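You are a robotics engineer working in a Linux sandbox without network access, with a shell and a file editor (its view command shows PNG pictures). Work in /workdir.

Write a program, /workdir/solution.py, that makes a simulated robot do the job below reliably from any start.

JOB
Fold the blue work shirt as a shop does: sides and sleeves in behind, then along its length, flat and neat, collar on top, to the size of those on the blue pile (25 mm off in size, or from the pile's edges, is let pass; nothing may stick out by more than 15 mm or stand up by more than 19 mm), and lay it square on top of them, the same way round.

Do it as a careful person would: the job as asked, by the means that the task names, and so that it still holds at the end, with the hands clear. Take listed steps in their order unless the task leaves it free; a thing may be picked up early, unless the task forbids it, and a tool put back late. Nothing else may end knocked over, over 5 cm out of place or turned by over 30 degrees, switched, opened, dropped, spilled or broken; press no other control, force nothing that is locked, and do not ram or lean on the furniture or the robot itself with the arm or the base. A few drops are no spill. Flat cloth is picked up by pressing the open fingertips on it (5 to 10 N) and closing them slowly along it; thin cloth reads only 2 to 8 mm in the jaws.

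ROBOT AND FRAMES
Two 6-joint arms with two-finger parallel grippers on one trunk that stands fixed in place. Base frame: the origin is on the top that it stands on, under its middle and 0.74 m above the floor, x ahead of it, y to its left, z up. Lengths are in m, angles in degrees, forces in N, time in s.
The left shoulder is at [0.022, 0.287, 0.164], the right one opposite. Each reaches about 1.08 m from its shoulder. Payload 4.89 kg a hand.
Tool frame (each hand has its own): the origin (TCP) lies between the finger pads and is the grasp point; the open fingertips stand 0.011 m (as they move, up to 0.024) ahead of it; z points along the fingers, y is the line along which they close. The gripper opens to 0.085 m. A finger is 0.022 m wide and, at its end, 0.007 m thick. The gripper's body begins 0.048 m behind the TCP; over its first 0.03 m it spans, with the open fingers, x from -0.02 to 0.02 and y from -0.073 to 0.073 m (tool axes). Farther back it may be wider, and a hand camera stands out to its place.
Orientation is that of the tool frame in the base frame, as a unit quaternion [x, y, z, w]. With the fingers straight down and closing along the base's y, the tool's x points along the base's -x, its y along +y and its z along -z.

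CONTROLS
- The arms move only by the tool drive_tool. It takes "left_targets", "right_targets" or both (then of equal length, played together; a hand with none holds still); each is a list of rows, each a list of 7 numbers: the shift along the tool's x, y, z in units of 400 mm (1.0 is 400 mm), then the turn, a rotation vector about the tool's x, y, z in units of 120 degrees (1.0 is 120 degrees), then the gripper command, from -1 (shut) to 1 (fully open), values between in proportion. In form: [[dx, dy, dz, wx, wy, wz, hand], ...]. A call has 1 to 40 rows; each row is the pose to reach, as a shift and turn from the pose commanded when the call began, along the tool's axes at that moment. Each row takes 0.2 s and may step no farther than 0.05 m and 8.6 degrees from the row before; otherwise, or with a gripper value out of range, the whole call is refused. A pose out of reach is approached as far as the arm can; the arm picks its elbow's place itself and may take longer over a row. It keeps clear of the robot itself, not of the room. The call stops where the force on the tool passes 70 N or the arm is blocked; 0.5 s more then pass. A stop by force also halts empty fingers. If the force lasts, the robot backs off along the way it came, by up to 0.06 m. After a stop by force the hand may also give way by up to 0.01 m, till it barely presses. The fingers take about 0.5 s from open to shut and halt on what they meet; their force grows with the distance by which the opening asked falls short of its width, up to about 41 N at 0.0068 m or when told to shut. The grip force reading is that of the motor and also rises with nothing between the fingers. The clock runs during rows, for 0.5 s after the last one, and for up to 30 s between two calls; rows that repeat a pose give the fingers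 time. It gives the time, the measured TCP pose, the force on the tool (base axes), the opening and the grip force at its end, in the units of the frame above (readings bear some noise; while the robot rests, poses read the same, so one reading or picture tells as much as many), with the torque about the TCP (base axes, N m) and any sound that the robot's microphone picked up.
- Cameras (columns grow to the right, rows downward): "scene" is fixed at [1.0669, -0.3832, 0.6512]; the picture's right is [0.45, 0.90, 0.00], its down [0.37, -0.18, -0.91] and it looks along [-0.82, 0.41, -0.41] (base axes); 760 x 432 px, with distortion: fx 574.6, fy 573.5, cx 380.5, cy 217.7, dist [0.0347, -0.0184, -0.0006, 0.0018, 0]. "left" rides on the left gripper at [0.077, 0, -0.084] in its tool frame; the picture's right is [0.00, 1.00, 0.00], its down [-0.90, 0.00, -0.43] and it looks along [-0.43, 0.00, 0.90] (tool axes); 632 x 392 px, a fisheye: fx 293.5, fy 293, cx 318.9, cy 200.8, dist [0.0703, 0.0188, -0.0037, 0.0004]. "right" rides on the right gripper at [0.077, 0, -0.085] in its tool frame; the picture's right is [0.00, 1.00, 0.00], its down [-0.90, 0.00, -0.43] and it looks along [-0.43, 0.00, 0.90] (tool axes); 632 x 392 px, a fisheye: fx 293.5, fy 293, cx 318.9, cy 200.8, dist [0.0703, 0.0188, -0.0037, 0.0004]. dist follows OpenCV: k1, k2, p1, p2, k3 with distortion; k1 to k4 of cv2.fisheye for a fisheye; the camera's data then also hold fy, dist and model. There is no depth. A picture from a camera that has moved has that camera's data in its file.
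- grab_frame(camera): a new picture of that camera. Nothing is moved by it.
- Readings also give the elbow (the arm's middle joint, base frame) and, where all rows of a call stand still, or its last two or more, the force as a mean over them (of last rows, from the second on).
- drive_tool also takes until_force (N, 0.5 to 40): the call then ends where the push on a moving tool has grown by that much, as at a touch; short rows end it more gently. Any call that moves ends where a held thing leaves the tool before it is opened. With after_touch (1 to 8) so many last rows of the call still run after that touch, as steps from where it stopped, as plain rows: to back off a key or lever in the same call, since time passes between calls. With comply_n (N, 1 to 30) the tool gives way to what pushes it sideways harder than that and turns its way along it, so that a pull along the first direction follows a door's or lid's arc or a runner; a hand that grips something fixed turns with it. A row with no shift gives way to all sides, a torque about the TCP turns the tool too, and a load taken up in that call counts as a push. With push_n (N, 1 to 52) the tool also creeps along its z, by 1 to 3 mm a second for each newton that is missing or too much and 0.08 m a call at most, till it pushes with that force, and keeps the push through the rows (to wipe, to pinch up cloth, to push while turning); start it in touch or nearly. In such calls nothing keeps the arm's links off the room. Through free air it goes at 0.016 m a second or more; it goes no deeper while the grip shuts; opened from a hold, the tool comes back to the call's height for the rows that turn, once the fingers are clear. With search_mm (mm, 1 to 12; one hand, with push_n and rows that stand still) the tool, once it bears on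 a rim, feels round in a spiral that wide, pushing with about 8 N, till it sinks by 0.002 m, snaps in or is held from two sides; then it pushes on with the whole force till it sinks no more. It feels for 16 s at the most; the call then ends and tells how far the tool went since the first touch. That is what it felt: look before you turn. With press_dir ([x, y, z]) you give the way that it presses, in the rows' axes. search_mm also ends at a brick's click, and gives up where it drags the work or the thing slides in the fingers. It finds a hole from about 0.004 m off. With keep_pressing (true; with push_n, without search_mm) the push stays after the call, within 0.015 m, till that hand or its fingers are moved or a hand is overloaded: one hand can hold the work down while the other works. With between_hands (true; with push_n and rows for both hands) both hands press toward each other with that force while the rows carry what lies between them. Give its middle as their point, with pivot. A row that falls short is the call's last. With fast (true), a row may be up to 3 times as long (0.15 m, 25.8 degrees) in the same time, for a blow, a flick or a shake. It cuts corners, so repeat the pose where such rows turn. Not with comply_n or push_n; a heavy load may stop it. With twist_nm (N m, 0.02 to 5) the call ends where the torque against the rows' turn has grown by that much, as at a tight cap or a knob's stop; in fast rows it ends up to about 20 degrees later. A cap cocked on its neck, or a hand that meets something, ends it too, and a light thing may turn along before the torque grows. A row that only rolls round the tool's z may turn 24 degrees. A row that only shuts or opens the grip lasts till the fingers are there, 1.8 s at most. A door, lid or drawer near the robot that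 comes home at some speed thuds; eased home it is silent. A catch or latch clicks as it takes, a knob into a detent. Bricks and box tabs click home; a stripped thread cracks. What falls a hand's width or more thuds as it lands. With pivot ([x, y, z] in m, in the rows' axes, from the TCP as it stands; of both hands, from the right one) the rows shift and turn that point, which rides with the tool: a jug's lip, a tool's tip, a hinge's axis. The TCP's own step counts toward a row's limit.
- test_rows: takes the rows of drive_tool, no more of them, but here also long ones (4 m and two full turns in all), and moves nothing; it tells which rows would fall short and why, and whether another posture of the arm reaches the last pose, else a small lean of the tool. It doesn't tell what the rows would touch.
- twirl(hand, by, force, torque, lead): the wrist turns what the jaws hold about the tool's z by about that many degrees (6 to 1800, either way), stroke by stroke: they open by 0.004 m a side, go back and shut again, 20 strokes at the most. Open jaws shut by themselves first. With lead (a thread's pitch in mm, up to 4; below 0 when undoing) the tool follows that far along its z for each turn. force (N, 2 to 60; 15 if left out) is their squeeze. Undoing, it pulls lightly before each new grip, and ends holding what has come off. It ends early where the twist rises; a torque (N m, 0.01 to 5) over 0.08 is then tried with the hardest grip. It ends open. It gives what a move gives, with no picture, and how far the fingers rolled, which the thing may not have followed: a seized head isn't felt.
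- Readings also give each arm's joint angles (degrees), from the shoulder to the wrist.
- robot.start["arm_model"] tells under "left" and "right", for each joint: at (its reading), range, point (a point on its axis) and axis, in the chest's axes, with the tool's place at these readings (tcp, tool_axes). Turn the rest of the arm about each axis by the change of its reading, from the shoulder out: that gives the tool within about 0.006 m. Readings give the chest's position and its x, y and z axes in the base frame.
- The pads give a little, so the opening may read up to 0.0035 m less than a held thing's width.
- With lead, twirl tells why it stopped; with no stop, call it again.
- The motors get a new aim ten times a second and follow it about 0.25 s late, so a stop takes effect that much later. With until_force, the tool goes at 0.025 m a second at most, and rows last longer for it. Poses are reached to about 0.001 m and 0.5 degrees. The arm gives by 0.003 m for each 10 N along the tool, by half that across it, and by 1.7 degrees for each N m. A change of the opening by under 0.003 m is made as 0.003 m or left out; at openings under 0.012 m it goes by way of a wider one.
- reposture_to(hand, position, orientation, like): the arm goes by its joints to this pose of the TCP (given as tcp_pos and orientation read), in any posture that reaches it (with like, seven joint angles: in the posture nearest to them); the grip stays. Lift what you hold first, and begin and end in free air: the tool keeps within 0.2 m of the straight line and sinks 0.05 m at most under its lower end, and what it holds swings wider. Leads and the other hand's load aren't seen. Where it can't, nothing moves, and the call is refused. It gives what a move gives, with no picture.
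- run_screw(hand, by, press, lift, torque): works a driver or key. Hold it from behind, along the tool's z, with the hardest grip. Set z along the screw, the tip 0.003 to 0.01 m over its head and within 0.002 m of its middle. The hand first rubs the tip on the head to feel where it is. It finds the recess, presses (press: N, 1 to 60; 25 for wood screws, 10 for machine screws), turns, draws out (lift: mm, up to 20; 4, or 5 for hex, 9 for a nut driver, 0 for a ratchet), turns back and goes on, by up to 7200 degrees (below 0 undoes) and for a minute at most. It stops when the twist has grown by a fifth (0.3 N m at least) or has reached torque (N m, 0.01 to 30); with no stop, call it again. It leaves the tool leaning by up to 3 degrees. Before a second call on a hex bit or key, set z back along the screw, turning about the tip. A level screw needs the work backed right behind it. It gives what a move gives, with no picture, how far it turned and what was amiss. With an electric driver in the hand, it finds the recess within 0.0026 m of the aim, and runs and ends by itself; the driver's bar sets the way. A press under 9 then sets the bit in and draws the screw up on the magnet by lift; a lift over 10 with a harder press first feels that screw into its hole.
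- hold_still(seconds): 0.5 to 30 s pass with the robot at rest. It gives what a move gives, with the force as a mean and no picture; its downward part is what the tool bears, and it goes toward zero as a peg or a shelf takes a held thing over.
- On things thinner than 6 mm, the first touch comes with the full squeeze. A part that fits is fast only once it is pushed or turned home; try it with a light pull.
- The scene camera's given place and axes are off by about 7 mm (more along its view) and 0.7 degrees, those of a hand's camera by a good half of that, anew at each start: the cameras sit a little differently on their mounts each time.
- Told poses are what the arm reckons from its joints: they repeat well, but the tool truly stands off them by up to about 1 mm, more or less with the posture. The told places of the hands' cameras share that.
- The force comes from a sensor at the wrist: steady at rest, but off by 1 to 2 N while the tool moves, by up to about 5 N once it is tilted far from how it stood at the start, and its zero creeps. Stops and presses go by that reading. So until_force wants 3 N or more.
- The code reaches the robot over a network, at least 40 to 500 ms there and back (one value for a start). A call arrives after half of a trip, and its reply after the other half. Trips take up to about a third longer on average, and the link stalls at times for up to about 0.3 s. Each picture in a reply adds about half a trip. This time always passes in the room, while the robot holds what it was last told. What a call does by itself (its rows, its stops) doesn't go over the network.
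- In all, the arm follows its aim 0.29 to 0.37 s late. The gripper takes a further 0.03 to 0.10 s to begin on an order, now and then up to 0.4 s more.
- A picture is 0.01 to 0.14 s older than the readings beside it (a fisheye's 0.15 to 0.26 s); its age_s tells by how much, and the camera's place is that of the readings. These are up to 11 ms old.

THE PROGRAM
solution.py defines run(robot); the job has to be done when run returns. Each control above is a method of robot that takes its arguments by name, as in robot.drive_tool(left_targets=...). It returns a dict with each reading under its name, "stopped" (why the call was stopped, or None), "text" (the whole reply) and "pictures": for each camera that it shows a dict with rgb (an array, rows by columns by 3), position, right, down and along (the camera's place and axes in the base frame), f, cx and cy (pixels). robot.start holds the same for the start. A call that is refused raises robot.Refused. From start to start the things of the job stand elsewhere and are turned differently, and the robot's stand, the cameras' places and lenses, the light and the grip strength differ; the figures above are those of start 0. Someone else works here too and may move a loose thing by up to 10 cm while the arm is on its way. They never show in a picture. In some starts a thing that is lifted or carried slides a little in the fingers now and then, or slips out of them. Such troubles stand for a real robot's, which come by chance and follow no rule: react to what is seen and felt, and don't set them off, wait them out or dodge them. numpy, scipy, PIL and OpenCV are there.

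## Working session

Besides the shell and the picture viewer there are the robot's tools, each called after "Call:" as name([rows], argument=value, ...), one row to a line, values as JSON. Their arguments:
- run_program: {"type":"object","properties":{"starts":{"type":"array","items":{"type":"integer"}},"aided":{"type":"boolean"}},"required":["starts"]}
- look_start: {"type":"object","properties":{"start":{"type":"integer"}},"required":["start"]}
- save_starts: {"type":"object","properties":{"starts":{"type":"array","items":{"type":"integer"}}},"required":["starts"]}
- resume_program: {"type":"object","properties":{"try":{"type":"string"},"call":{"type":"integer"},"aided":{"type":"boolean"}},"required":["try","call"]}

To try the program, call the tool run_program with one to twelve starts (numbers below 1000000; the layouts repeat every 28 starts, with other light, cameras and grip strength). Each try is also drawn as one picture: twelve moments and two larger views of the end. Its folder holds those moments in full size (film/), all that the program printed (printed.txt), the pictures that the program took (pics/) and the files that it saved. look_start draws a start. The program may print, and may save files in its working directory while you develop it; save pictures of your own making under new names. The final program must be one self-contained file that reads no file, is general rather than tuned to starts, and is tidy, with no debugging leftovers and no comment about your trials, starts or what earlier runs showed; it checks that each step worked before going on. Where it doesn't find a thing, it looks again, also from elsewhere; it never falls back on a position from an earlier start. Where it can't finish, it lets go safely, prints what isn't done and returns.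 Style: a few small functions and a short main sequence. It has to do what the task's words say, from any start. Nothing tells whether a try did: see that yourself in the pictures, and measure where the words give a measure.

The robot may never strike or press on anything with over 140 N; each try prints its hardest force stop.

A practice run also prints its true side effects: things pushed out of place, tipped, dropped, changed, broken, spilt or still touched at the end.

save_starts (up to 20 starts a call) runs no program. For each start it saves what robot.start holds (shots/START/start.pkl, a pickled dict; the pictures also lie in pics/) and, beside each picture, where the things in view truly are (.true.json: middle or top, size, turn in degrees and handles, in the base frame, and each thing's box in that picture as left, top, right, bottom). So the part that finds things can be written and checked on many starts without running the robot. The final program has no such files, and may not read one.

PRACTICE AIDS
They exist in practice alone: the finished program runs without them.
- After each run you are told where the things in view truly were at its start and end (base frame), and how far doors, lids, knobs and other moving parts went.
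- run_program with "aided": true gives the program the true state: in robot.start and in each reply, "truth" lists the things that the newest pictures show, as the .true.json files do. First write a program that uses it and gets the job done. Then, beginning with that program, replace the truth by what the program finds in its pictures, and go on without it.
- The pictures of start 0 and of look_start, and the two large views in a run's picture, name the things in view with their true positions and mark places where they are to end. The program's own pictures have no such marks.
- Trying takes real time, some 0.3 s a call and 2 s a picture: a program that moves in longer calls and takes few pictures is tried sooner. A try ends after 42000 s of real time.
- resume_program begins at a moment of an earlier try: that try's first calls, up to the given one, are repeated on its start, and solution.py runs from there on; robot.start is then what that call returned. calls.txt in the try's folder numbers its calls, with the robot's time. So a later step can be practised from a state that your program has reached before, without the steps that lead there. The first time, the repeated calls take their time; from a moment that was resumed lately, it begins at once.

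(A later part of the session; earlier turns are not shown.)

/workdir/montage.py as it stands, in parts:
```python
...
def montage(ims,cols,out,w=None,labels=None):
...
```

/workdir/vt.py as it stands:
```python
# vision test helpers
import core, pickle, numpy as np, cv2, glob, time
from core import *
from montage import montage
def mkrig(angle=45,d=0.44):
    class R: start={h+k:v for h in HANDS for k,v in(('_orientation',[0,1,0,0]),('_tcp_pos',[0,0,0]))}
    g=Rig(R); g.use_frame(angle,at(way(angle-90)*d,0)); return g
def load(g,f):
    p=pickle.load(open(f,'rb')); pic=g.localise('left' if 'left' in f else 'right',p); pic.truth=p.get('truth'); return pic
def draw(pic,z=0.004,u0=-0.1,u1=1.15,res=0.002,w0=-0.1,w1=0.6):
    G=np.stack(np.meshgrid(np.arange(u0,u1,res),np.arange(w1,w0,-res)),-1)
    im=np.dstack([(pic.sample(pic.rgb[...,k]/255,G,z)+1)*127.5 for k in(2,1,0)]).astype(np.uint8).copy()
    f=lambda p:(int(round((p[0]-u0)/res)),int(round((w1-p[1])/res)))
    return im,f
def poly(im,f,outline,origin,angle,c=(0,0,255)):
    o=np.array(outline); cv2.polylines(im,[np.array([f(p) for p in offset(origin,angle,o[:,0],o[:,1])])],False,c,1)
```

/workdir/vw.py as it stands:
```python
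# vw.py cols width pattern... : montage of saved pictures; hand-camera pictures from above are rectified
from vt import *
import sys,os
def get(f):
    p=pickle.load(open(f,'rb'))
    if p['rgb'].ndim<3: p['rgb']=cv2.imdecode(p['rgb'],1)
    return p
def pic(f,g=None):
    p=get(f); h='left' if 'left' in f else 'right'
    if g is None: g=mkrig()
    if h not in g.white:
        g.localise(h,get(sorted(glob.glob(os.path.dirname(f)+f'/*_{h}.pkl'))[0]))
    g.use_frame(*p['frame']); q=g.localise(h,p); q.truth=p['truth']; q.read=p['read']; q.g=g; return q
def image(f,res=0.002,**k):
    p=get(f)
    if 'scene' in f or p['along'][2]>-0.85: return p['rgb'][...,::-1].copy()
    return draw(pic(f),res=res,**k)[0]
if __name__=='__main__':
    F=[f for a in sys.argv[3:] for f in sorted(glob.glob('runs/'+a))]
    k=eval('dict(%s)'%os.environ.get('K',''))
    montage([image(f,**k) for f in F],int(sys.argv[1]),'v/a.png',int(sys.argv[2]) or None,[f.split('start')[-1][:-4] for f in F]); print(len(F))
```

```bash
cd /workdir; for s in 140 146 148 149 150 153; do echo == $s; cut -c1-175 runs/019_start$s/log.txt | sed -n '/fold_sides>release/,$p' | grep -E "truth|pinch t|follow|find_|wall.*(stop|reach)|turn_packet t|feel_top 0" | sed 's/np.float64//g; s/array//g' | awk '!a[$0]++' ; done; python - <<'E'
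from vw import *
ims=[];lab=[]
for s in (140,146,148,149,150,153):
    F=sorted(glob.glob(f'runs/019_start{s}/*folded_left.pkl')); F=[F[0]]*(4-len(F))+F if len(F)<4 else F[:4]
    for f in F: ims.append(image(f,u0=-0.08,u1=0.82,w0=-0.06,w1=0.48)); lab.append(f[14:-9])
montage(ims,4,'v/a.png',400,lab)
E
```

```text
== 140
      truth [[0.113, 0.221, 0.002], [0.105, 0.084, 0.004], [0.64, 0.225, 0.011], [0.619, 0.123, 0.001], [0.771, 0.167, 0.002]] top 0.032
    find_folded Slab(centre=([0.442, 0.172]), collar=(-0.9407943026337449), width=(0.2875152964926645), length=(0.6680231779021975))
48 tuck_hem>grasp>pinch t 132.1 wall 2099 | l [0.219, 0.303, 0.025] w0.0605 F[0.2, 0.5, 3.4] | r [0.216, 0.052, 0.024] w0.0607 F[-0.4, 0.5, 0.3] 
49 tuck_hem>grasp>pinch t 139.2 wall 2316 | l [0.219, 0.303, 0.03] w0.0067 F[-0.9, 0.6, 6.4] | r [0.218, 0.051, 0.028] w0.0072 F[1.0, -0.0, 7.3] 
50 tuck_hem>follow t 143.0 wall 2419 | l [0.196, 0.309, 0.034] w0.0053 F[1.7, -0.3, 2.2] | r [0.191, 0.045, 0.035] w0.0072 F[0.7, -1.3, 2.3] 
      truth [[0.259, 0.23, 0.004], [0.266, 0.051, 0.002], [0.605, 0.218, 0.011], [0.58, 0.117, 0.001], [0.735, 0.155, 0.002]] top 0.037
      truth [[0.259, 0.23, 0.003], [0.265, 0.053, 0.002], [0.605, 0.219, 0.011], [0.58, 0.117, 0.001], [0.735, 0.155, 0.002]] top 0.043
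    find_folded Slab(centre=([0.458, 0.171]), collar=(-2.2394531097568975), width=(0.28674179814707096), length=(0.5625644039376205))
56 fold_length>grasp>pinch t 155.4 wall 2487 | l [0.377, 0.297, 0.024] w0.0643 F[-0.7, 0.4, 3.3] | r [0.369, 0.048, 0.023] w0.0655 F[0.1, -0.4, 0.6] 
57 fold_length>grasp>pinch t 162.6 wall 2693 | l [0.378, 0.297, 0.03] w0.0067 F[1.7, 1.7, 8.2] | r [0.37, 0.048, 0.028] w0.0084 F[0.8, -0.4, 6.0] 
58 fold_length>follow t 167.1 wall 2854 | l [0.06, 0.319, 0.042] w0.0067 F[1.1, -0.7, 2.3] | r [0.049, 0.055, 0.039] w0.0079 F[0.8, 0.9, -0.7] 
      truth [[0.199, 0.24, 0.024], [0.258, 0.057, 0.002], [0.256, 0.239, 0.01], [0.232, 0.138, 0.001], [0.386, 0.177, 0.002]] top 0.045
      truth [[0.201, 0.24, 0.024], [0.259, 0.058, 0.002], [0.256, 0.239, 0.007], [0.232, 0.138, 0.001], [0.386, 0.177, 0.002]] top 0.047
    find_folded Slab(centre=([0.208, 0.177]), collar=(-3.46986836050244), width=(0.2938702728317251), length=(0.3659659528538063))
63 turn_packet t 177.7 wall 2936 | l [0.3, 0.172, 0.15] w0.0847 F[0.6, -0.3, 1.1] | r [0.077, 0.186, 0.151] w0.0852 F[-0.9, -0.9, -0.6] 
64 turn_packet t 179.7 wall 2950 | l [0.3, 0.172, 0.028] w0.0847 F[-0.2, 0.5, 0.7] | r [0.077, 0.185, 0.028] w0.0852 F[-0.4, 0.0, -0.6] 
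65 turn_packet t 185.1 wall 3135 | l [0.17, 0.325, 0.014] w0.0859 F[1.2, 0.8, 5.9] | r [0.171, 0.103, 0.015] w0.0864 F[-2.7, 0.7, 5.2] 
66 turn_packet t 189.0 wall 3188 | l [0.5, 0.3, 0.549] w0.0847 F[-0.4, 0.1, 0.0] | r [0.049, 0.079, 0.359] w0.0852 F[-0.3, 0.3, -1.0] 
      truth [[0.136, 0.244, 0.022], [0.339, 0.234, 0.002], [0.153, 0.298, 0.009], [0.244, 0.249, 0.001], [0.241, 0.408, 0.002]] top 0.046
    find_folded Slab(centre=([0.196, 0.238]), collar=(72.78724226796948), width=(0.2932938720377436), length=(0.36671033364140676))
    find_pile Slab(centre=([0.541, 0.244]), collar=(74.5), width=0.28, length=0.365)
74 feel_top t 213.9 wall 3222 | l [0.541, 0.243, 0.061] w0.0401 F[-1.2, 0.5, 0.6] | r [0.049, 0.079, 0.359] w0.0852 F[0.2, 0.4, -0.9] stopped in row 15 (left hand): the force 
    feel_top 0.0383121676900878
77 lay_on_pile>lay_on_pile>grasp>pinch t 220.7 wall 3250 | l [0.34, 0.281, 0.022] w0.0655 F[-0.1, 1.8, 4.1] | r [0.269, 0.053, 0.023] w0.0643 F[-0.5, -0.4, 0.4] 
78 lay_on_pile>lay_on_pile>grasp>pinch t 227.2 wall 3523 | l [0.341, 0.281, 0.028] w0.0072 F[-2.3, -0.7, 7.0] | r [0.271, 0.053, 0.03] w0.0084 F[-2.1, 0.6, 7.3] 
79 lay_on_pile>lay_on_pile>follow t 232.4 wall 3647 | l [0.659, 0.304, 0.074] w0.0067 F[-1.7, -1.3, 0.4] | r [0.587, 0.061, 0.076] w0.0077 F[-1.2, 2.6, 0.6] 
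      truth [[0.367, 0.201, 0.034], [0.39, 0.173, 0.017], [0.477, 0.3, 0.04], [0.408, 0.245, 0.009], [0.539, 0.393, 0.041]] top 0.09
      truth [[0.366, 0.202, 0.031], [0.39, 0.172, 0.016], [0.477, 0.3, 0.041], [0.408, 0.245, 0.009], [0.538, 0.394, 0.041]] top 0.09 corners [[0.691, 0.362, 0.04], [0.338, 0.
      truth [[0.421, 0.194, 0.025], [0.436, 0.163, 0.015], [0.52, 0.293, 0.04], [0.456, 0.237, 0.01], [0.576, 0.385, 0.041]] top 0.088
    find_pile Slab(centre=([0.603, 0.236]), collar=(86.0), width=0.28, length=0.365)
== 146
      truth [[0.117, 0.218, 0.002], [0.107, 0.108, 0.003], [0.64, 0.236, 0.01], [0.639, 0.123, 0.001], [0.775, 0.159, 0.002]] top 0.025
    find_folded Slab(centre=([0.443, 0.18 ]), collar=(-0.7360273963758365), width=(0.28501502188684275), length=(0.6784835796238182))
47 tuck_hem>grasp>pinch t 130.9 wall 2127 | l [0.215, 0.309, 0.024] w0.0605 F[0.8, -0.3, 1.6] | r [0.212, 0.06, 0.024] w0.0605 F[0.4, -0.2, 2.8] 
48 tuck_hem>grasp>pinch t 134.3 wall 2222 | l [0.215, 0.308, 0.028] w0.0065 F[-0.3, 0.4, 8.5] | r [0.213, 0.059, 0.029] w0.0068 F[2.5, -0.4, 7.2] 
49 tuck_hem>follow t 138.1 wall 2340 | l [0.192, 0.315, 0.034] w0.0061 F[1.4, -1.4, 4.6] | r [0.187, 0.053, 0.036] w0.0068 F[0.9, 1.2, 6.6] 
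      truth [[0.261, 0.238, 0.002], [0.241, 0.092, 0.017], [0.603, 0.228, 0.01], [0.599, 0.115, 0.001], [0.736, 0.148, 0.002]] top 0.038
      truth [[0.261, 0.237, 0.002], [0.246, 0.096, 0.014], [0.603, 0.228, 0.01], [0.599, 0.115, 0.001], [0.736, 0.148, 0.002]] top 0.043
    find_folded Slab(centre=([0.454, 0.177]), collar=(-1.9879006260343353), width=(0.2865778900608734), length=(0.5776952542418619))
55 fold_length>grasp>pinch t 150.2 wall 2425 | l [0.381, 0.302, 0.023] w0.0656 F[0.8, -0.1, 1.8] | r [0.374, 0.054, 0.024] w0.0649 F[-0.1, 0.4, 0.7] 
56 fold_length>grasp>pinch t 156.8 wall 2616 | l [0.381, 0.302, 0.028] w0.0065 F[1.8, -0.8, 4.7] | r [0.375, 0.054, 0.028] w0.0088 F[1.6, 1.2, 6.9] 
57 fold_length>follow t 161.6 wall 2779 | l [0.059, 0.322, 0.041] w0.0065 F[1.4, -2.4, 1.3] | r [0.05, 0.059, 0.042] w0.0048 F[1.3, 2.1, 1.9] 
      truth [[0.229, 0.235, 0.013], [0.198, 0.09, 0.029], [0.245, 0.237, 0.017], [0.241, 0.142, 0.001], [0.379, 0.16, 0.002]] top 0.047
      truth [[0.23, 0.235, 0.011], [0.202, 0.091, 0.029], [0.247, 0.238, 0.013], [0.241, 0.142, 0.001], [0.379, 0.16, 0.002]] top 0.049
    find_folded Slab(centre=([0.208, 0.181]), collar=(-2.1196094696554773), width=(0.2971296623412429), length=(0.36041942889855405))
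62 turn_packet t 172.4 wall 2867 | l [0.299, 0.177, 0.152] w0.0853 F[0.5, 0.5, 0.3] | r [0.076, 0.185, 0.151] w0.0853 F[-0.5, 0.2, 0.4] 
63 turn_packet t 174.4 wall 2883 | l [0.3, 0.176, 0.029] w0.0853 F[0.7, 0.1, 0.0] | r [0.076, 0.185, 0.028] w0.0853 F[0.0, -0.4, 0.3] 
64 turn_packet t 179.8 wall 3093 | l [0.168, 0.323, 0.013] w0.0864 F[2.7, -0.3, 5.8] | r [0.17, 0.103, 0.015] w0.0864 F[-2.5, 0.6, 6.3] 
65 turn_packet t 181.2 wall 3151 | l [0.17, 0.323, 0.131] w0.0853 F[0.5, 0.5, -0.2] | r [0.17, 0.103, 0.132] w0.0853 F[0.2, -0.2, -0.5] stopped in row 4 (right hand): the held
== 148
      truth [[0.112, 0.229, 0.002], [0.098, 0.083, 0.005], [0.632, 0.235, 0.006], [0.634, 0.128, 0.001], [0.773, 0.159, 0.002]] top 0.024
    find_folded Slab(centre=([0.445, 0.18 ]), collar=(-0.2980531112188561), width=(0.289856828005802), length=(0.6751937443729927))
47 tuck_hem>grasp>pinch t 122.4 wall 1931 | l [0.236, 0.306, 0.025] w0.06 F[0.4, -0.4, 3.1] | r [0.238, 0.054, 0.025] w0.0593 F[0.5, 0.3, 2.8] 
48 tuck_hem>grasp>pinch t 129.2 wall 2130 | l [0.237, 0.305, 0.028] w0.0068 F[0.1, 0.5, 8.3] | r [0.238, 0.054, 0.029] w0.0084 F[1.6, -0.4, 7.1] 
49 tuck_hem>follow t 133.3 wall 2247 | l [0.214, 0.315, 0.034] w0.0068 F[1.6, -0.7, 4.3] | r [0.213, 0.049, 0.035] w0.0076 F[-0.1, 0.8, 4.6] 
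      truth [[0.288, 0.252, 0.002], [0.297, 0.068, 0.005], [0.591, 0.232, 0.006], [0.589, 0.123, 0.001], [0.73, 0.153, 0.002]] top 0.038
      truth [[0.288, 0.252, 0.002], [0.302, 0.072, 0.005], [0.591, 0.232, 0.006], [0.589, 0.123, 0.001], [0.73, 0.153, 0.002]] top 0.046
    find_folded Slab(centre=([0.469, 0.178]), collar=(-1.2035575472428313), width=(0.294886537749497), length=(0.5480597048979174))
55 fold_length>grasp>pinch t 144.6 wall 2322 | l [0.379, 0.308, 0.023] w0.0648 F[0.4, -0.3, 2.2] | r [0.375, 0.051, 0.023] w0.0652 F[-1.0, 0.0, 4.9] 
56 fold_length>grasp>pinch t 151.7 wall 2540 | l [0.379, 0.308, 0.029] w0.0072 F[0.1, -1.7, 5.6] | r [0.376, 0.05, 0.029] w0.008 F[1.3, -0.9, 7.2] 
57 fold_length>follow t 156.2 wall 2669 | l [0.058, 0.323, 0.04] w0.0068 F[1.4, -1.6, 0.7] | r [0.051, 0.052, 0.04] w0.0076 F[0.9, 1.5, 0.9] 
      truth [[0.24, 0.249, 0.015], [0.244, 0.067, 0.01], [0.246, 0.238, 0.019], [0.244, 0.14, 0.003], [0.38, 0.158, 0.002]] top 0.043
      truth [[0.241, 0.249, 0.015], [0.245, 0.067, 0.008], [0.247, 0.238, 0.019], [0.244, 0.14, 0.001], [0.38, 0.158, 0.002]] top 0.043
    find_folded Slab(centre=([0.21, 0.18]), collar=(-3.1648771074445676), width=(0.3045183456483461), length=(0.3664496597750805))
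62 turn_packet t 166.4 wall 2743 | l [0.301, 0.175, 0.151] w0.0851 F[-0.3, -0.4, 0.5] | r [0.08, 0.187, 0.151] w0.0851 F[-0.0, -0.1, 0.4] 
63 turn_packet t 168.3 wall 2755 | l [0.301, 0.173, 0.028] w0.0851 F[0.1, -0.7, 0.5] | r [0.081, 0.187, 0.028] w0.0851 F[-0.1, -0.1, 0.5] 
64 turn_packet t 173.6 wall 2950 | l [0.169, 0.305, 0.014] w0.0868 F[3.2, -1.6, 7.5] | r [0.173, 0.084, 0.016] w0.0861 F[-2.4, 0.0, 6.7] 
65 turn_packet t 177.7 wall 3008 | l [0.503, 0.296, 0.546] w0.0851 F[-0.5, 0.4, -0.2] | r [0.048, 0.081, 0.358] w0.0851 F[0.5, 0.2, 0.0] 
      truth [[0.123, 0.266, 0.013], [0.299, 0.233, 0.002], [0.132, 0.267, 0.019], [0.23, 0.25, 0.001], [0.227, 0.388, 0.002]] top 0.045
    find_folded Slab(centre=([0.185, 0.228]), collar=(79.12089288458566), width=(0.2950505699964716), length=(0.36848149522150886))
    find_pile Slab(centre=([0.524, 0.22 ]), collar=(80.5), width=0.28, length=0.365)
73 feel_top t 202.3 wall 3041 | l [0.522, 0.22, 0.061] w0.0409 F[-0.2, -1.1, -0.5] | r [0.048, 0.081, 0.358] w0.0851 F[0.6, -0.2, 0.1] stopped in row 14 (left hand): the force
    feel_top 0.03851221246611063
76 lay_on_pile>lay_on_pile>grasp>pinch t 208.4 wall 3071 | l [0.329, 0.283, 0.023] w0.0716 F[0.9, 0.3, 5.0] | r [0.284, 0.049, 0.023] w0.0699 F[0.9, 0.3, 6.5] 
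77 lay_on_pile>lay_on_pile>grasp>pinch t 211.1 wall 3196 | l [0.328, 0.283, 0.026] w0.0047 F[-0.7, 0.3, 7.3] | r [0.284, 0.048, 0.031] w0.0091 F[-2.5, 2.2, 9.8] 
78 lay_on_pile>lay_on_pile>follow t 216.2 wall 3389 | l [0.639, 0.29, 0.074] w0.0044 F[-1.0, -2.5, 0.4] | r [0.591, 0.043, 0.077] w0.0091 F[-1.5, 1.7, 3.5] 
      truth [[0.363, 0.223, 0.025], [0.393, 0.186, 0.038], [0.438, 0.246, 0.046], [0.384, 0.219, 0.022], [0.522, 0.366, 0.041]] top 0.092
      truth [[0.363, 0.223, 0.024], [0.393, 0.186, 0.037], [0.436, 0.246, 0.045], [0.385, 0.22, 0.021], [0.521, 0.365, 0.041]] top 0.088 corners [[0.651, 0.348, 0.046], [0.327
86 packet t 227.5 wall 3490 | l [0.585, 0.247, 0.308] w0.0851 F[-1.5, 0.9, 0.6] | r [0.156, 0.212, 0.161] w0.0851 F[-1.3, 1.1, 2.9]  right hand out of reach, approached as far
88 let_go t 229.3 wall 3492 | l [0.572, 0.255, 0.343] w0.0851 F[-0.8, 0.3, -0.2] | r [0.157, 0.211, 0.161] w0.0851 F[-1.2, 0.8, 3.1]  right hand out of reach, approached as fa
== 149
      truth [[0.115, 0.244, 0.002], [0.113, 0.082, 0.007], [0.641, 0.237, 0.009], [0.627, 0.13, 0.001], [0.771, 0.164, 0.002]] top 0.029
    find_folded Slab(centre=([0.444, 0.174]), collar=(-0.872202078585542), width=(0.2908906108750032), length=(0.6694104743574083))
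47 tuck_hem>grasp>pinch t 133.1 wall 2104 | l [0.211, 0.303, 0.024] w0.0596 F[0.9, 0.2, 4.2] | r [0.208, 0.051, 0.024] w0.06 F[-0.2, -0.1, 0.7] 
48 tuck_hem>grasp>pinch t 140.3 wall 2299 | l [0.212, 0.303, 0.028] w0.008 F[0.7, -0.8, 8.1] | r [0.208, 0.05, 0.028] w0.008 F[0.8, 1.0, 6.9] 
49 tuck_hem>follow t 144.2 wall 2401 | l [0.187, 0.312, 0.034] w0.008 F[1.0, -1.0, 4.4] | r [0.183, 0.045, 0.034] w0.0072 F[1.3, 0.7, 2.0] 
      truth [[0.255, 0.266, 0.002], [0.257, 0.066, 0.001], [0.603, 0.238, 0.01], [0.588, 0.132, 0.001], [0.732, 0.163, 0.002]] top 0.035
      truth [[0.256, 0.265, 0.002], [0.258, 0.068, 0.001], [0.603, 0.238, 0.01], [0.588, 0.132, 0.001], [0.732, 0.163, 0.002]] top 0.035
    find_folded Slab(centre=([0.453, 0.177]), collar=(-1.0096107795684335), width=(0.2912388021292406), length=(0.5741133258098887))
55 fold_length>grasp>pinch t 156.4 wall 2469 | l [0.377, 0.306, 0.022] w0.0656 F[0.6, 0.6, 3.6] | r [0.374, 0.052, 0.022] w0.0652 F[-0.4, 0.4, 1.0] 
56 fold_length>grasp>pinch t 163.6 wall 2686 | l [0.377, 0.306, 0.029] w0.0076 F[0.0, -1.4, 5.9] | r [0.374, 0.052, 0.027] w0.0076 F[-0.1, 1.9, 6.2] 
57 fold_length>follow t 168.4 wall 2848 | l [0.056, 0.319, 0.041] w0.0068 F[2.3, -1.3, 3.3] | r [0.052, 0.051, 0.038] w0.0072 F[1.3, 0.8, 0.2] 
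      truth [[0.202, 0.272, 0.009], [0.223, 0.068, 0.013], [0.243, 0.243, 0.012], [0.234, 0.151, 0.001], [0.377, 0.172, 0.002]] top 0.044
      truth [[0.203, 0.271, 0.008], [0.224, 0.068, 0.01], [0.243, 0.244, 0.012], [0.234, 0.151, 0.001], [0.378, 0.173, 0.002]] top 0.046
    find_folded Slab(centre=([0.206, 0.178]), collar=(-1.0292054652516671), width=(0.30595063278182394), length=(0.36664147319874335))
62 turn_packet t 179.5 wall 2935 | l [0.297, 0.178, 0.151] w0.0852 F[0.1, -0.1, 0.3] | r [0.074, 0.18, 0.15] w0.0852 F[-0.1, -0.3, -0.5] 
63 turn_packet t 181.6 wall 2955 | l [0.297, 0.177, 0.028] w0.0852 F[0.4, 0.0, 0.4] | r [0.075, 0.18, 0.028] w0.0852 F[0.3, 0.4, -0.6] 
64 turn_packet t 187.0 wall 3148 | l [0.169, 0.311, 0.015] w0.086 F[1.8, -0.2, 2.7] | r [0.171, 0.087, 0.016] w0.0864 F[-1.3, 0.5, 3.3] 
65 turn_packet t 191.2 wall 3197 | l [0.498, 0.301, 0.551] w0.0852 F[0.2, 0.1, 0.0] | r [0.049, 0.08, 0.36] w0.0852 F[0.1, 0.2, -0.7] 
      truth [[0.101, 0.245, 0.008], [0.301, 0.208, 0.002], [0.137, 0.278, 0.008], [0.224, 0.243, 0.001], [0.233, 0.389, 0.002]] top 0.047
    find_folded Slab(centre=([0.183, 0.229]), collar=(74.59186709404315), width=(0.2988736052055103), length=(0.36748868070520485))
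    find_pile Slab(centre=([0.521, 0.223]), collar=(76.0), width=0.28, length=0.365)
73 feel_top t 216.8 wall 3232 | l [0.52, 0.222, 0.061] w0.0396 F[0.2, 0.1, 0.1] | r [0.049, 0.081, 0.36] w0.0852 F[0.2, 0.2, -1.0] stopped in row 15 (left hand): the force on 
    feel_top 0.038511943810331864
76 lay_on_pile>lay_on_pile>grasp>pinch t 223.1 wall 3259 | l [0.321, 0.276, 0.018] w0.08 F[0.5, 0.1, 0.1] | r [0.259, 0.047, 0.018] w0.0796 F[-0.8, -0.2, 2.8] 
77 lay_on_pile>lay_on_pile>grasp>pinch t 227.2 wall 3410 | l [0.321, 0.276, 0.028] w0.0076 F[-2.3, 0.7, 8.8] | r [0.259, 0.047, 0.031] w0.0104 F[-3.2, 2.0, 9.5] 
78 lay_on_pile>lay_on_pile>follow t 232.2 wall 3580 | l [0.628, 0.289, 0.074] w0.0072 F[-1.2, -2.1, -0.2] | r [0.564, 0.046, 0.076] w0.01 F[-2.9, 2.9, 1.7] 
      truth [[0.328, 0.201, 0.007], [0.367, 0.165, 0.027], [0.463, 0.279, 0.04], [0.379, 0.276, 0.001], [0.534, 0.376, 0.041]] top 0.098
      truth [[0.327, 0.201, 0.006], [0.366, 0.164, 0.025], [0.463, 0.279, 0.04], [0.379, 0.276, 0.001], [0.533, 0.378, 0.041]] top 0.082 corners [[0.317, 0.33, 0.007], [0.321,
86 packet t 244.3 wall 3651 | l [0.581, 0.252, 0.308] w0.0852 F[-0.4, -0.4, 0.1] | r [0.157, 0.22, 0.152] w0.0848 F[3.8, -1.6, -2.4]  right hand out of reach, approached as fa
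88 let_go t 246.4 wall 3653 | l [0.571, 0.257, 0.338] w0.0852 F[0.1, -0.2, -0.1] | r [0.158, 0.22, 0.156] w0.0848 F[3.3, -1.6, -3.2]  right hand out of reach, approached as fa
== 150
      truth [[0.131, 0.187, 0.002], [0.109, 0.084, 0.005], [0.646, 0.239, 0.006], [0.649, 0.098, 0.001], [0.784, 0.16, 0.002]] top 0.027
    find_folded Slab(centre=([0.448, 0.175]), collar=(-0.46952038241761035), width=(0.2692165461634167), length=(0.681198388416657))
48 fold_length>grasp>pinch t 132.6 wall 2124 | l [0.422, 0.291, 0.024] w0.0644 F[0.4, -0.0, 2.3] | r [0.422, 0.058, 0.023] w0.0655 F[0.1, -0.0, 1.5] 
49 fold_length>grasp>pinch t 136.1 wall 2229 | l [0.422, 0.291, 0.03] w0.007 F[0.3, 0.4, 8.8] | r [0.422, 0.058, 0.028] w0.0066 F[-2.0, 0.5, 7.7] 
50 fold_length>follow t 142.9 wall 2417 | l [0.055, 0.303, 0.04] w0.0066 F[1.8, -0.8, 4.0] | r [0.054, 0.055, 0.04] w0.0062 F[0.6, 1.5, 1.5] 
      truth [[0.297, 0.206, 0.007], [0.272, 0.102, 0.005], [0.257, 0.229, 0.024], [0.265, 0.132, 0.01], [0.39, 0.178, 0.002]] top 0.043
      truth [[0.297, 0.206, 0.006], [0.272, 0.102, 0.005], [0.258, 0.229, 0.024], [0.266, 0.132, 0.01], [0.39, 0.178, 0.002]] top 0.037
    find_folded Slab(centre=([0.207, 0.182]), collar=(0.12057887340811732), width=(0.293847825180682), length=(0.3721633269725086))
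55 turn_packet t 153.2 wall 2477 | l [0.297, 0.181, 0.152] w0.085 F[0.8, 0.8, -0.3] | r [0.075, 0.182, 0.151] w0.0846 F[-0.3, -0.1, 0.7] 
56 turn_packet t 155.2 wall 2493 | l [0.297, 0.181, 0.028] w0.085 F[0.5, 0.8, -0.1] | r [0.076, 0.181, 0.028] w0.085 F[-0.0, -0.4, 0.5] 
57 turn_packet t 160.6 wall 2653 | l [0.168, 0.332, 0.016] w0.0866 F[2.3, 0.5, 5.9] | r [0.171, 0.112, 0.017] w0.085 F[-2.0, 0.0, 4.7] 
58 turn_packet t 164.4 wall 2692 | l [0.498, 0.295, 0.549] w0.085 F[-0.2, 0.5, -0.3] | r [0.048, 0.081, 0.359] w0.085 F[0.2, 0.1, -0.4] 
      truth [[0.162, 0.337, 0.003], [0.263, 0.289, 0.005], [0.135, 0.3, 0.02], [0.232, 0.295, 0.009], [0.197, 0.426, 0.002]] top 0.037
    find_folded Slab(centre=([0.171, 0.258]), collar=(83.76137845493328), width=(0.28986200943346985), length=(0.37678764431989353))
    find_pile Slab(centre=([0.509, 0.245]), collar=(84.5), width=0.28, length=0.365)
66 feel_top t 189.8 wall 2725 | l [0.508, 0.245, 0.06] w0.0406 F[1.1, 0.3, -0.3] | r [0.049, 0.081, 0.359] w0.085 F[0.6, 0.1, -0.6] stopped in row 15 (left hand): the force on
    feel_top 0.037711809482263395
69 lay_on_pile>lay_on_pile>grasp>pinch t 196.4 wall 2760 | l [0.298, 0.291, 0.024] w0.0655 F[1.0, 0.3, 3.4] | r [0.276, 0.085, 0.023] w0.0651 F[0.6, 0.8, 2.9] 
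70 lay_on_pile>lay_on_pile>grasp>pinch t 200.1 wall 2944 | l [0.299, 0.291, 0.032] w0.0121 F[-1.5, -1.9, 11.1] | r [0.277, 0.085, 0.031] w0.0086 F[-1.5, 0.6, 8.1] 
71 lay_on_pile>lay_on_pile>follow t 205.2 wall 3225 | l [0.609, 0.29, 0.075] w0.0113 F[-2.5, -7.1, 2.0] | r [0.584, 0.072, 0.074] w0.0086 F[0.0, 8.6, 2.2] 
      truth [[0.458, 0.332, 0.042], [0.581, 0.288, 0.041], [0.46, 0.293, 0.057], [0.542, 0.294, 0.05], [0.506, 0.418, 0.041]] top 0.094
      truth [[0.458, 0.332, 0.042], [0.582, 0.288, 0.043], [0.459, 0.293, 0.056], [0.541, 0.293, 0.049], [0.508, 0.416, 0.041]] top 0.08 corners [[0.361, 0.396, 0.034], [0.348
      truth [[0.493, 0.33, 0.042], [0.614, 0.28, 0.043], [0.491, 0.29, 0.056], [0.573, 0.287, 0.049], [0.548, 0.41, 0.041]] top 0.08
    find_pile Slab(centre=([0.536, 0.22 ]), collar=(81.0), width=0.28, length=0.365)
== 153
      truth [[0.119, 0.218, 0.003], [0.111, 0.077, 0.007], [0.642, 0.226, 0.005], [0.634, 0.111, 0.001], [0.778, 0.175, 0.002]] top 0.023
    find_folded Slab(centre=([0.445, 0.17 ]), collar=(-0.5642096463478045), width=(0.28448397693956), length=(0.6748491071312928))
47 fold_length>grasp>pinch t 122.2 wall 2073 | l [0.418, 0.293, 0.023] w0.066 F[-0.7, 0.4, 3.4] | r [0.416, 0.046, 0.022] w0.066 F[0.2, -0.1, 3.9] 
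48 fold_length>grasp>pinch t 129.3 wall 2275 | l [0.418, 0.293, 0.029] w0.0075 F[0.6, -1.2, 6.2] | r [0.417, 0.046, 0.028] w0.0082 F[0.6, -1.0, 7.2] 
49 fold_length>follow t 136.7 wall 2460 | l [0.056, 0.306, 0.041] w0.0075 F[0.0, -0.8, 1.6] | r [0.053, 0.044, 0.042] w0.0075 F[0.5, 1.1, 1.3] 
      truth [[0.306, 0.223, 0.004], [0.288, 0.066, 0.002], [0.284, 0.118, 0.014], [0.281, 0.164, 0.011], [0.387, 0.178, 0.002]] top 0.043
      truth [[0.306, 0.223, 0.003], [0.288, 0.066, 0.001], [0.285, 0.119, 0.013], [0.281, 0.165, 0.01], [0.387, 0.179, 0.002]] top 0.036
    find_folded Slab(centre=([0.206, 0.171]), collar=(-1.5703337532497206), width=(0.3030525007399279), length=(0.37042344927454646))
54 turn_packet t 147.0 wall 2513 | l [0.296, 0.169, 0.151] w0.0853 F[0.8, 0.6, 0.5] | r [0.074, 0.174, 0.151] w0.0853 F[0.4, -0.5, 0.6] 
55 turn_packet t 148.9 wall 2530 | l [0.296, 0.168, 0.028] w0.0853 F[-0.1, 1.1, 1.5] | r [0.074, 0.174, 0.028] w0.0853 F[0.6, -0.6, 1.6] 
56 turn_packet t 154.2 wall 2675 | l [0.168, 0.352, 0.016] w0.086 F[1.4, -1.1, 5.2] | r [0.17, 0.13, 0.015] w0.086 F[-1.7, -0.0, 4.8] 
57 turn_packet t 157.9 wall 2704 | l [0.5, 0.297, 0.55] w0.0853 F[-0.5, -0.1, 0.2] | r [0.049, 0.081, 0.36] w0.0853 F[0.3, 0.1, 0.2] 
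      truth [[0.14, 0.374, 0.002], [0.292, 0.334, 0.002], [0.244, 0.331, 0.006], [0.198, 0.333, 0.008], [0.187, 0.446, 0.002]] top 0.04
    find_folded Slab(centre=([0.172, 0.272]), collar=(83.50318291514473), width=(0.30874473269366415), length=(0.3761452977613453))
    find_pile Slab(centre=([0.513, 0.26 ]), collar=(85.5), width=0.28, length=0.365)
65 feel_top t 182.8 wall 2738 | l [0.511, 0.258, 0.06] w0.0401 F[-0.7, -0.0, 0.7] | r [0.05, 0.082, 0.36] w0.0853 F[0.4, -0.1, 0.0] stopped in row 15 (left hand): the force on
    feel_top 0.03801185425721161
68 lay_on_pile>lay_on_pile>grasp>pinch t 189.8 wall 2771 | l [0.304, 0.32, 0.023] w0.0704 F[0.8, 0.7, 5.1] | r [0.28, 0.1, 0.022] w0.0704 F[-0.6, 0.3, 2.8] 
69 lay_on_pile>lay_on_pile>grasp>pinch t 193.9 wall 2972 | l [0.304, 0.32, 0.03] w0.0088 F[-0.4, -0.2, 8.7] | r [0.28, 0.099, 0.031] w0.0099 F[-1.4, 1.1, 8.7] 
70 lay_on_pile>lay_on_pile>follow t 199.1 wall 3213 | l [0.614, 0.322, 0.074] w0.0085 F[0.1, -3.1, 0.6] | r [0.592, 0.087, 0.077] w0.0092 F[-0.8, 4.7, 2.0] 
      truth [[0.416, 0.349, 0.042], [0.607, 0.334, 0.049], [0.557, 0.326, 0.052], [0.507, 0.323, 0.05], [0.494, 0.434, 0.041]] top 0.093
      truth [[0.417, 0.35, 0.042], [0.611, 0.329, 0.047], [0.555, 0.325, 0.053], [0.507, 0.323, 0.05], [0.494, 0.434, 0.041]] top 0.082 corners [[0.346, 0.408, 0.036], [0.334,
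      truth [[0.622, 0.327, 0.041], [0.823, 0.329, 0.045], [0.763, 0.321, 0.053], [0.717, 0.313, 0.05], [0.683, 0.419, 0.041]] top 0.081
    find_pile Slab(centre=([0.73 , 0.228]), collar=(91.5), width=0.28, length=0.365)
```

View /workdir/v/a.png

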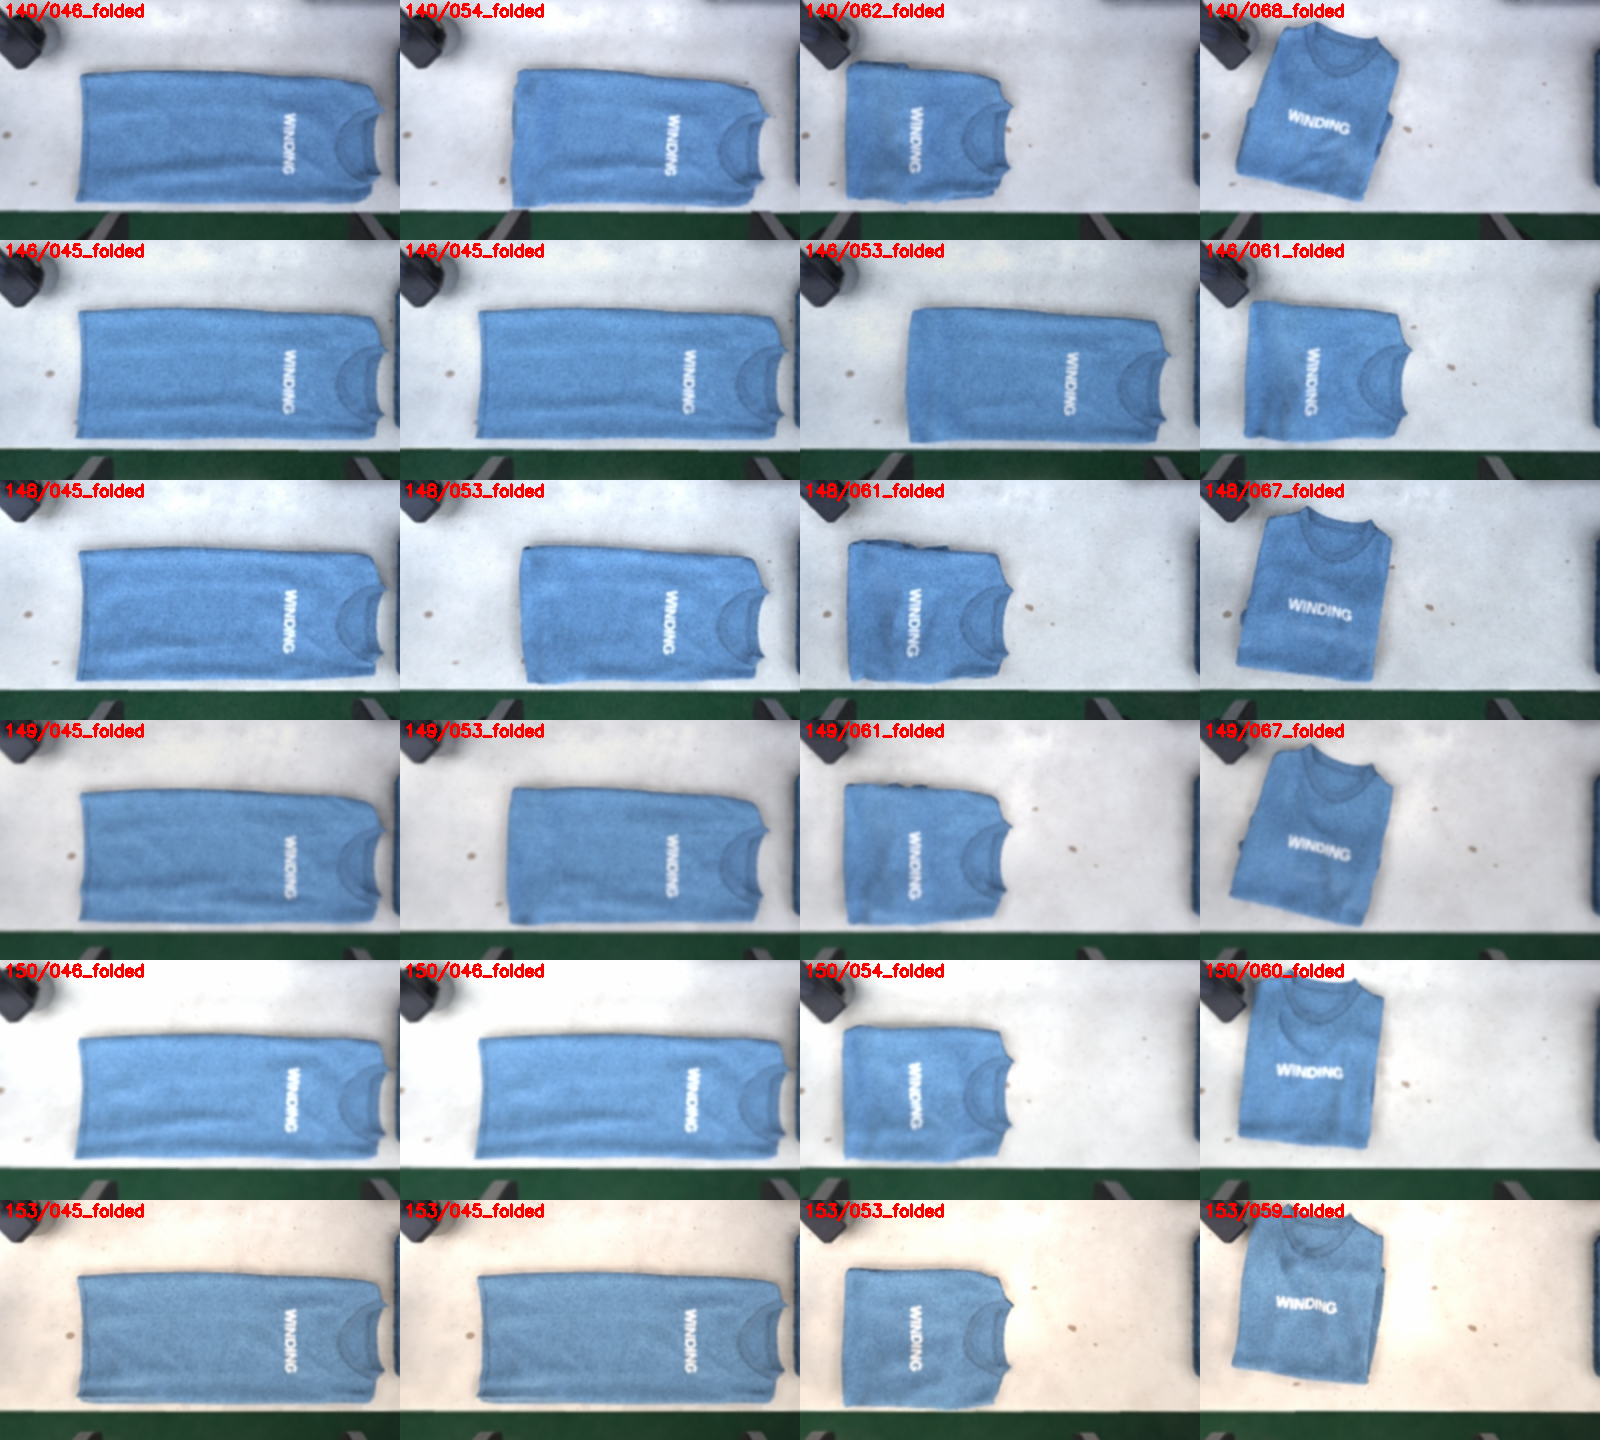

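```bash
cd /workdir && python - <<'E'
from vw import *
ims=[];lab=[]
for s in (150,153,140,149):
    F=glob.glob(f'runs/019_start{s}/*lay_on_pile_scene.pkl')+sorted(glob.glob(f'runs/019_start{s}/*packet*.pkl'))[:2]+sorted(glob.glob(f'runs/019_start{s}/*slide*.pkl'))[-1:]
    for f in F: ims.append(image(f,z=0.05,u0=0.3,u1=0.95,w0=-0.0,w1=0.48,res=0.0012)); lab.append(f[14:-4])
    ims+= [ims[-1]*0]*(-len(ims)%4); lab+=['']*(len(ims)-len(lab))
montage(ims,4,'v/a.png',480,lab)
E
```

```text
(no output)
```

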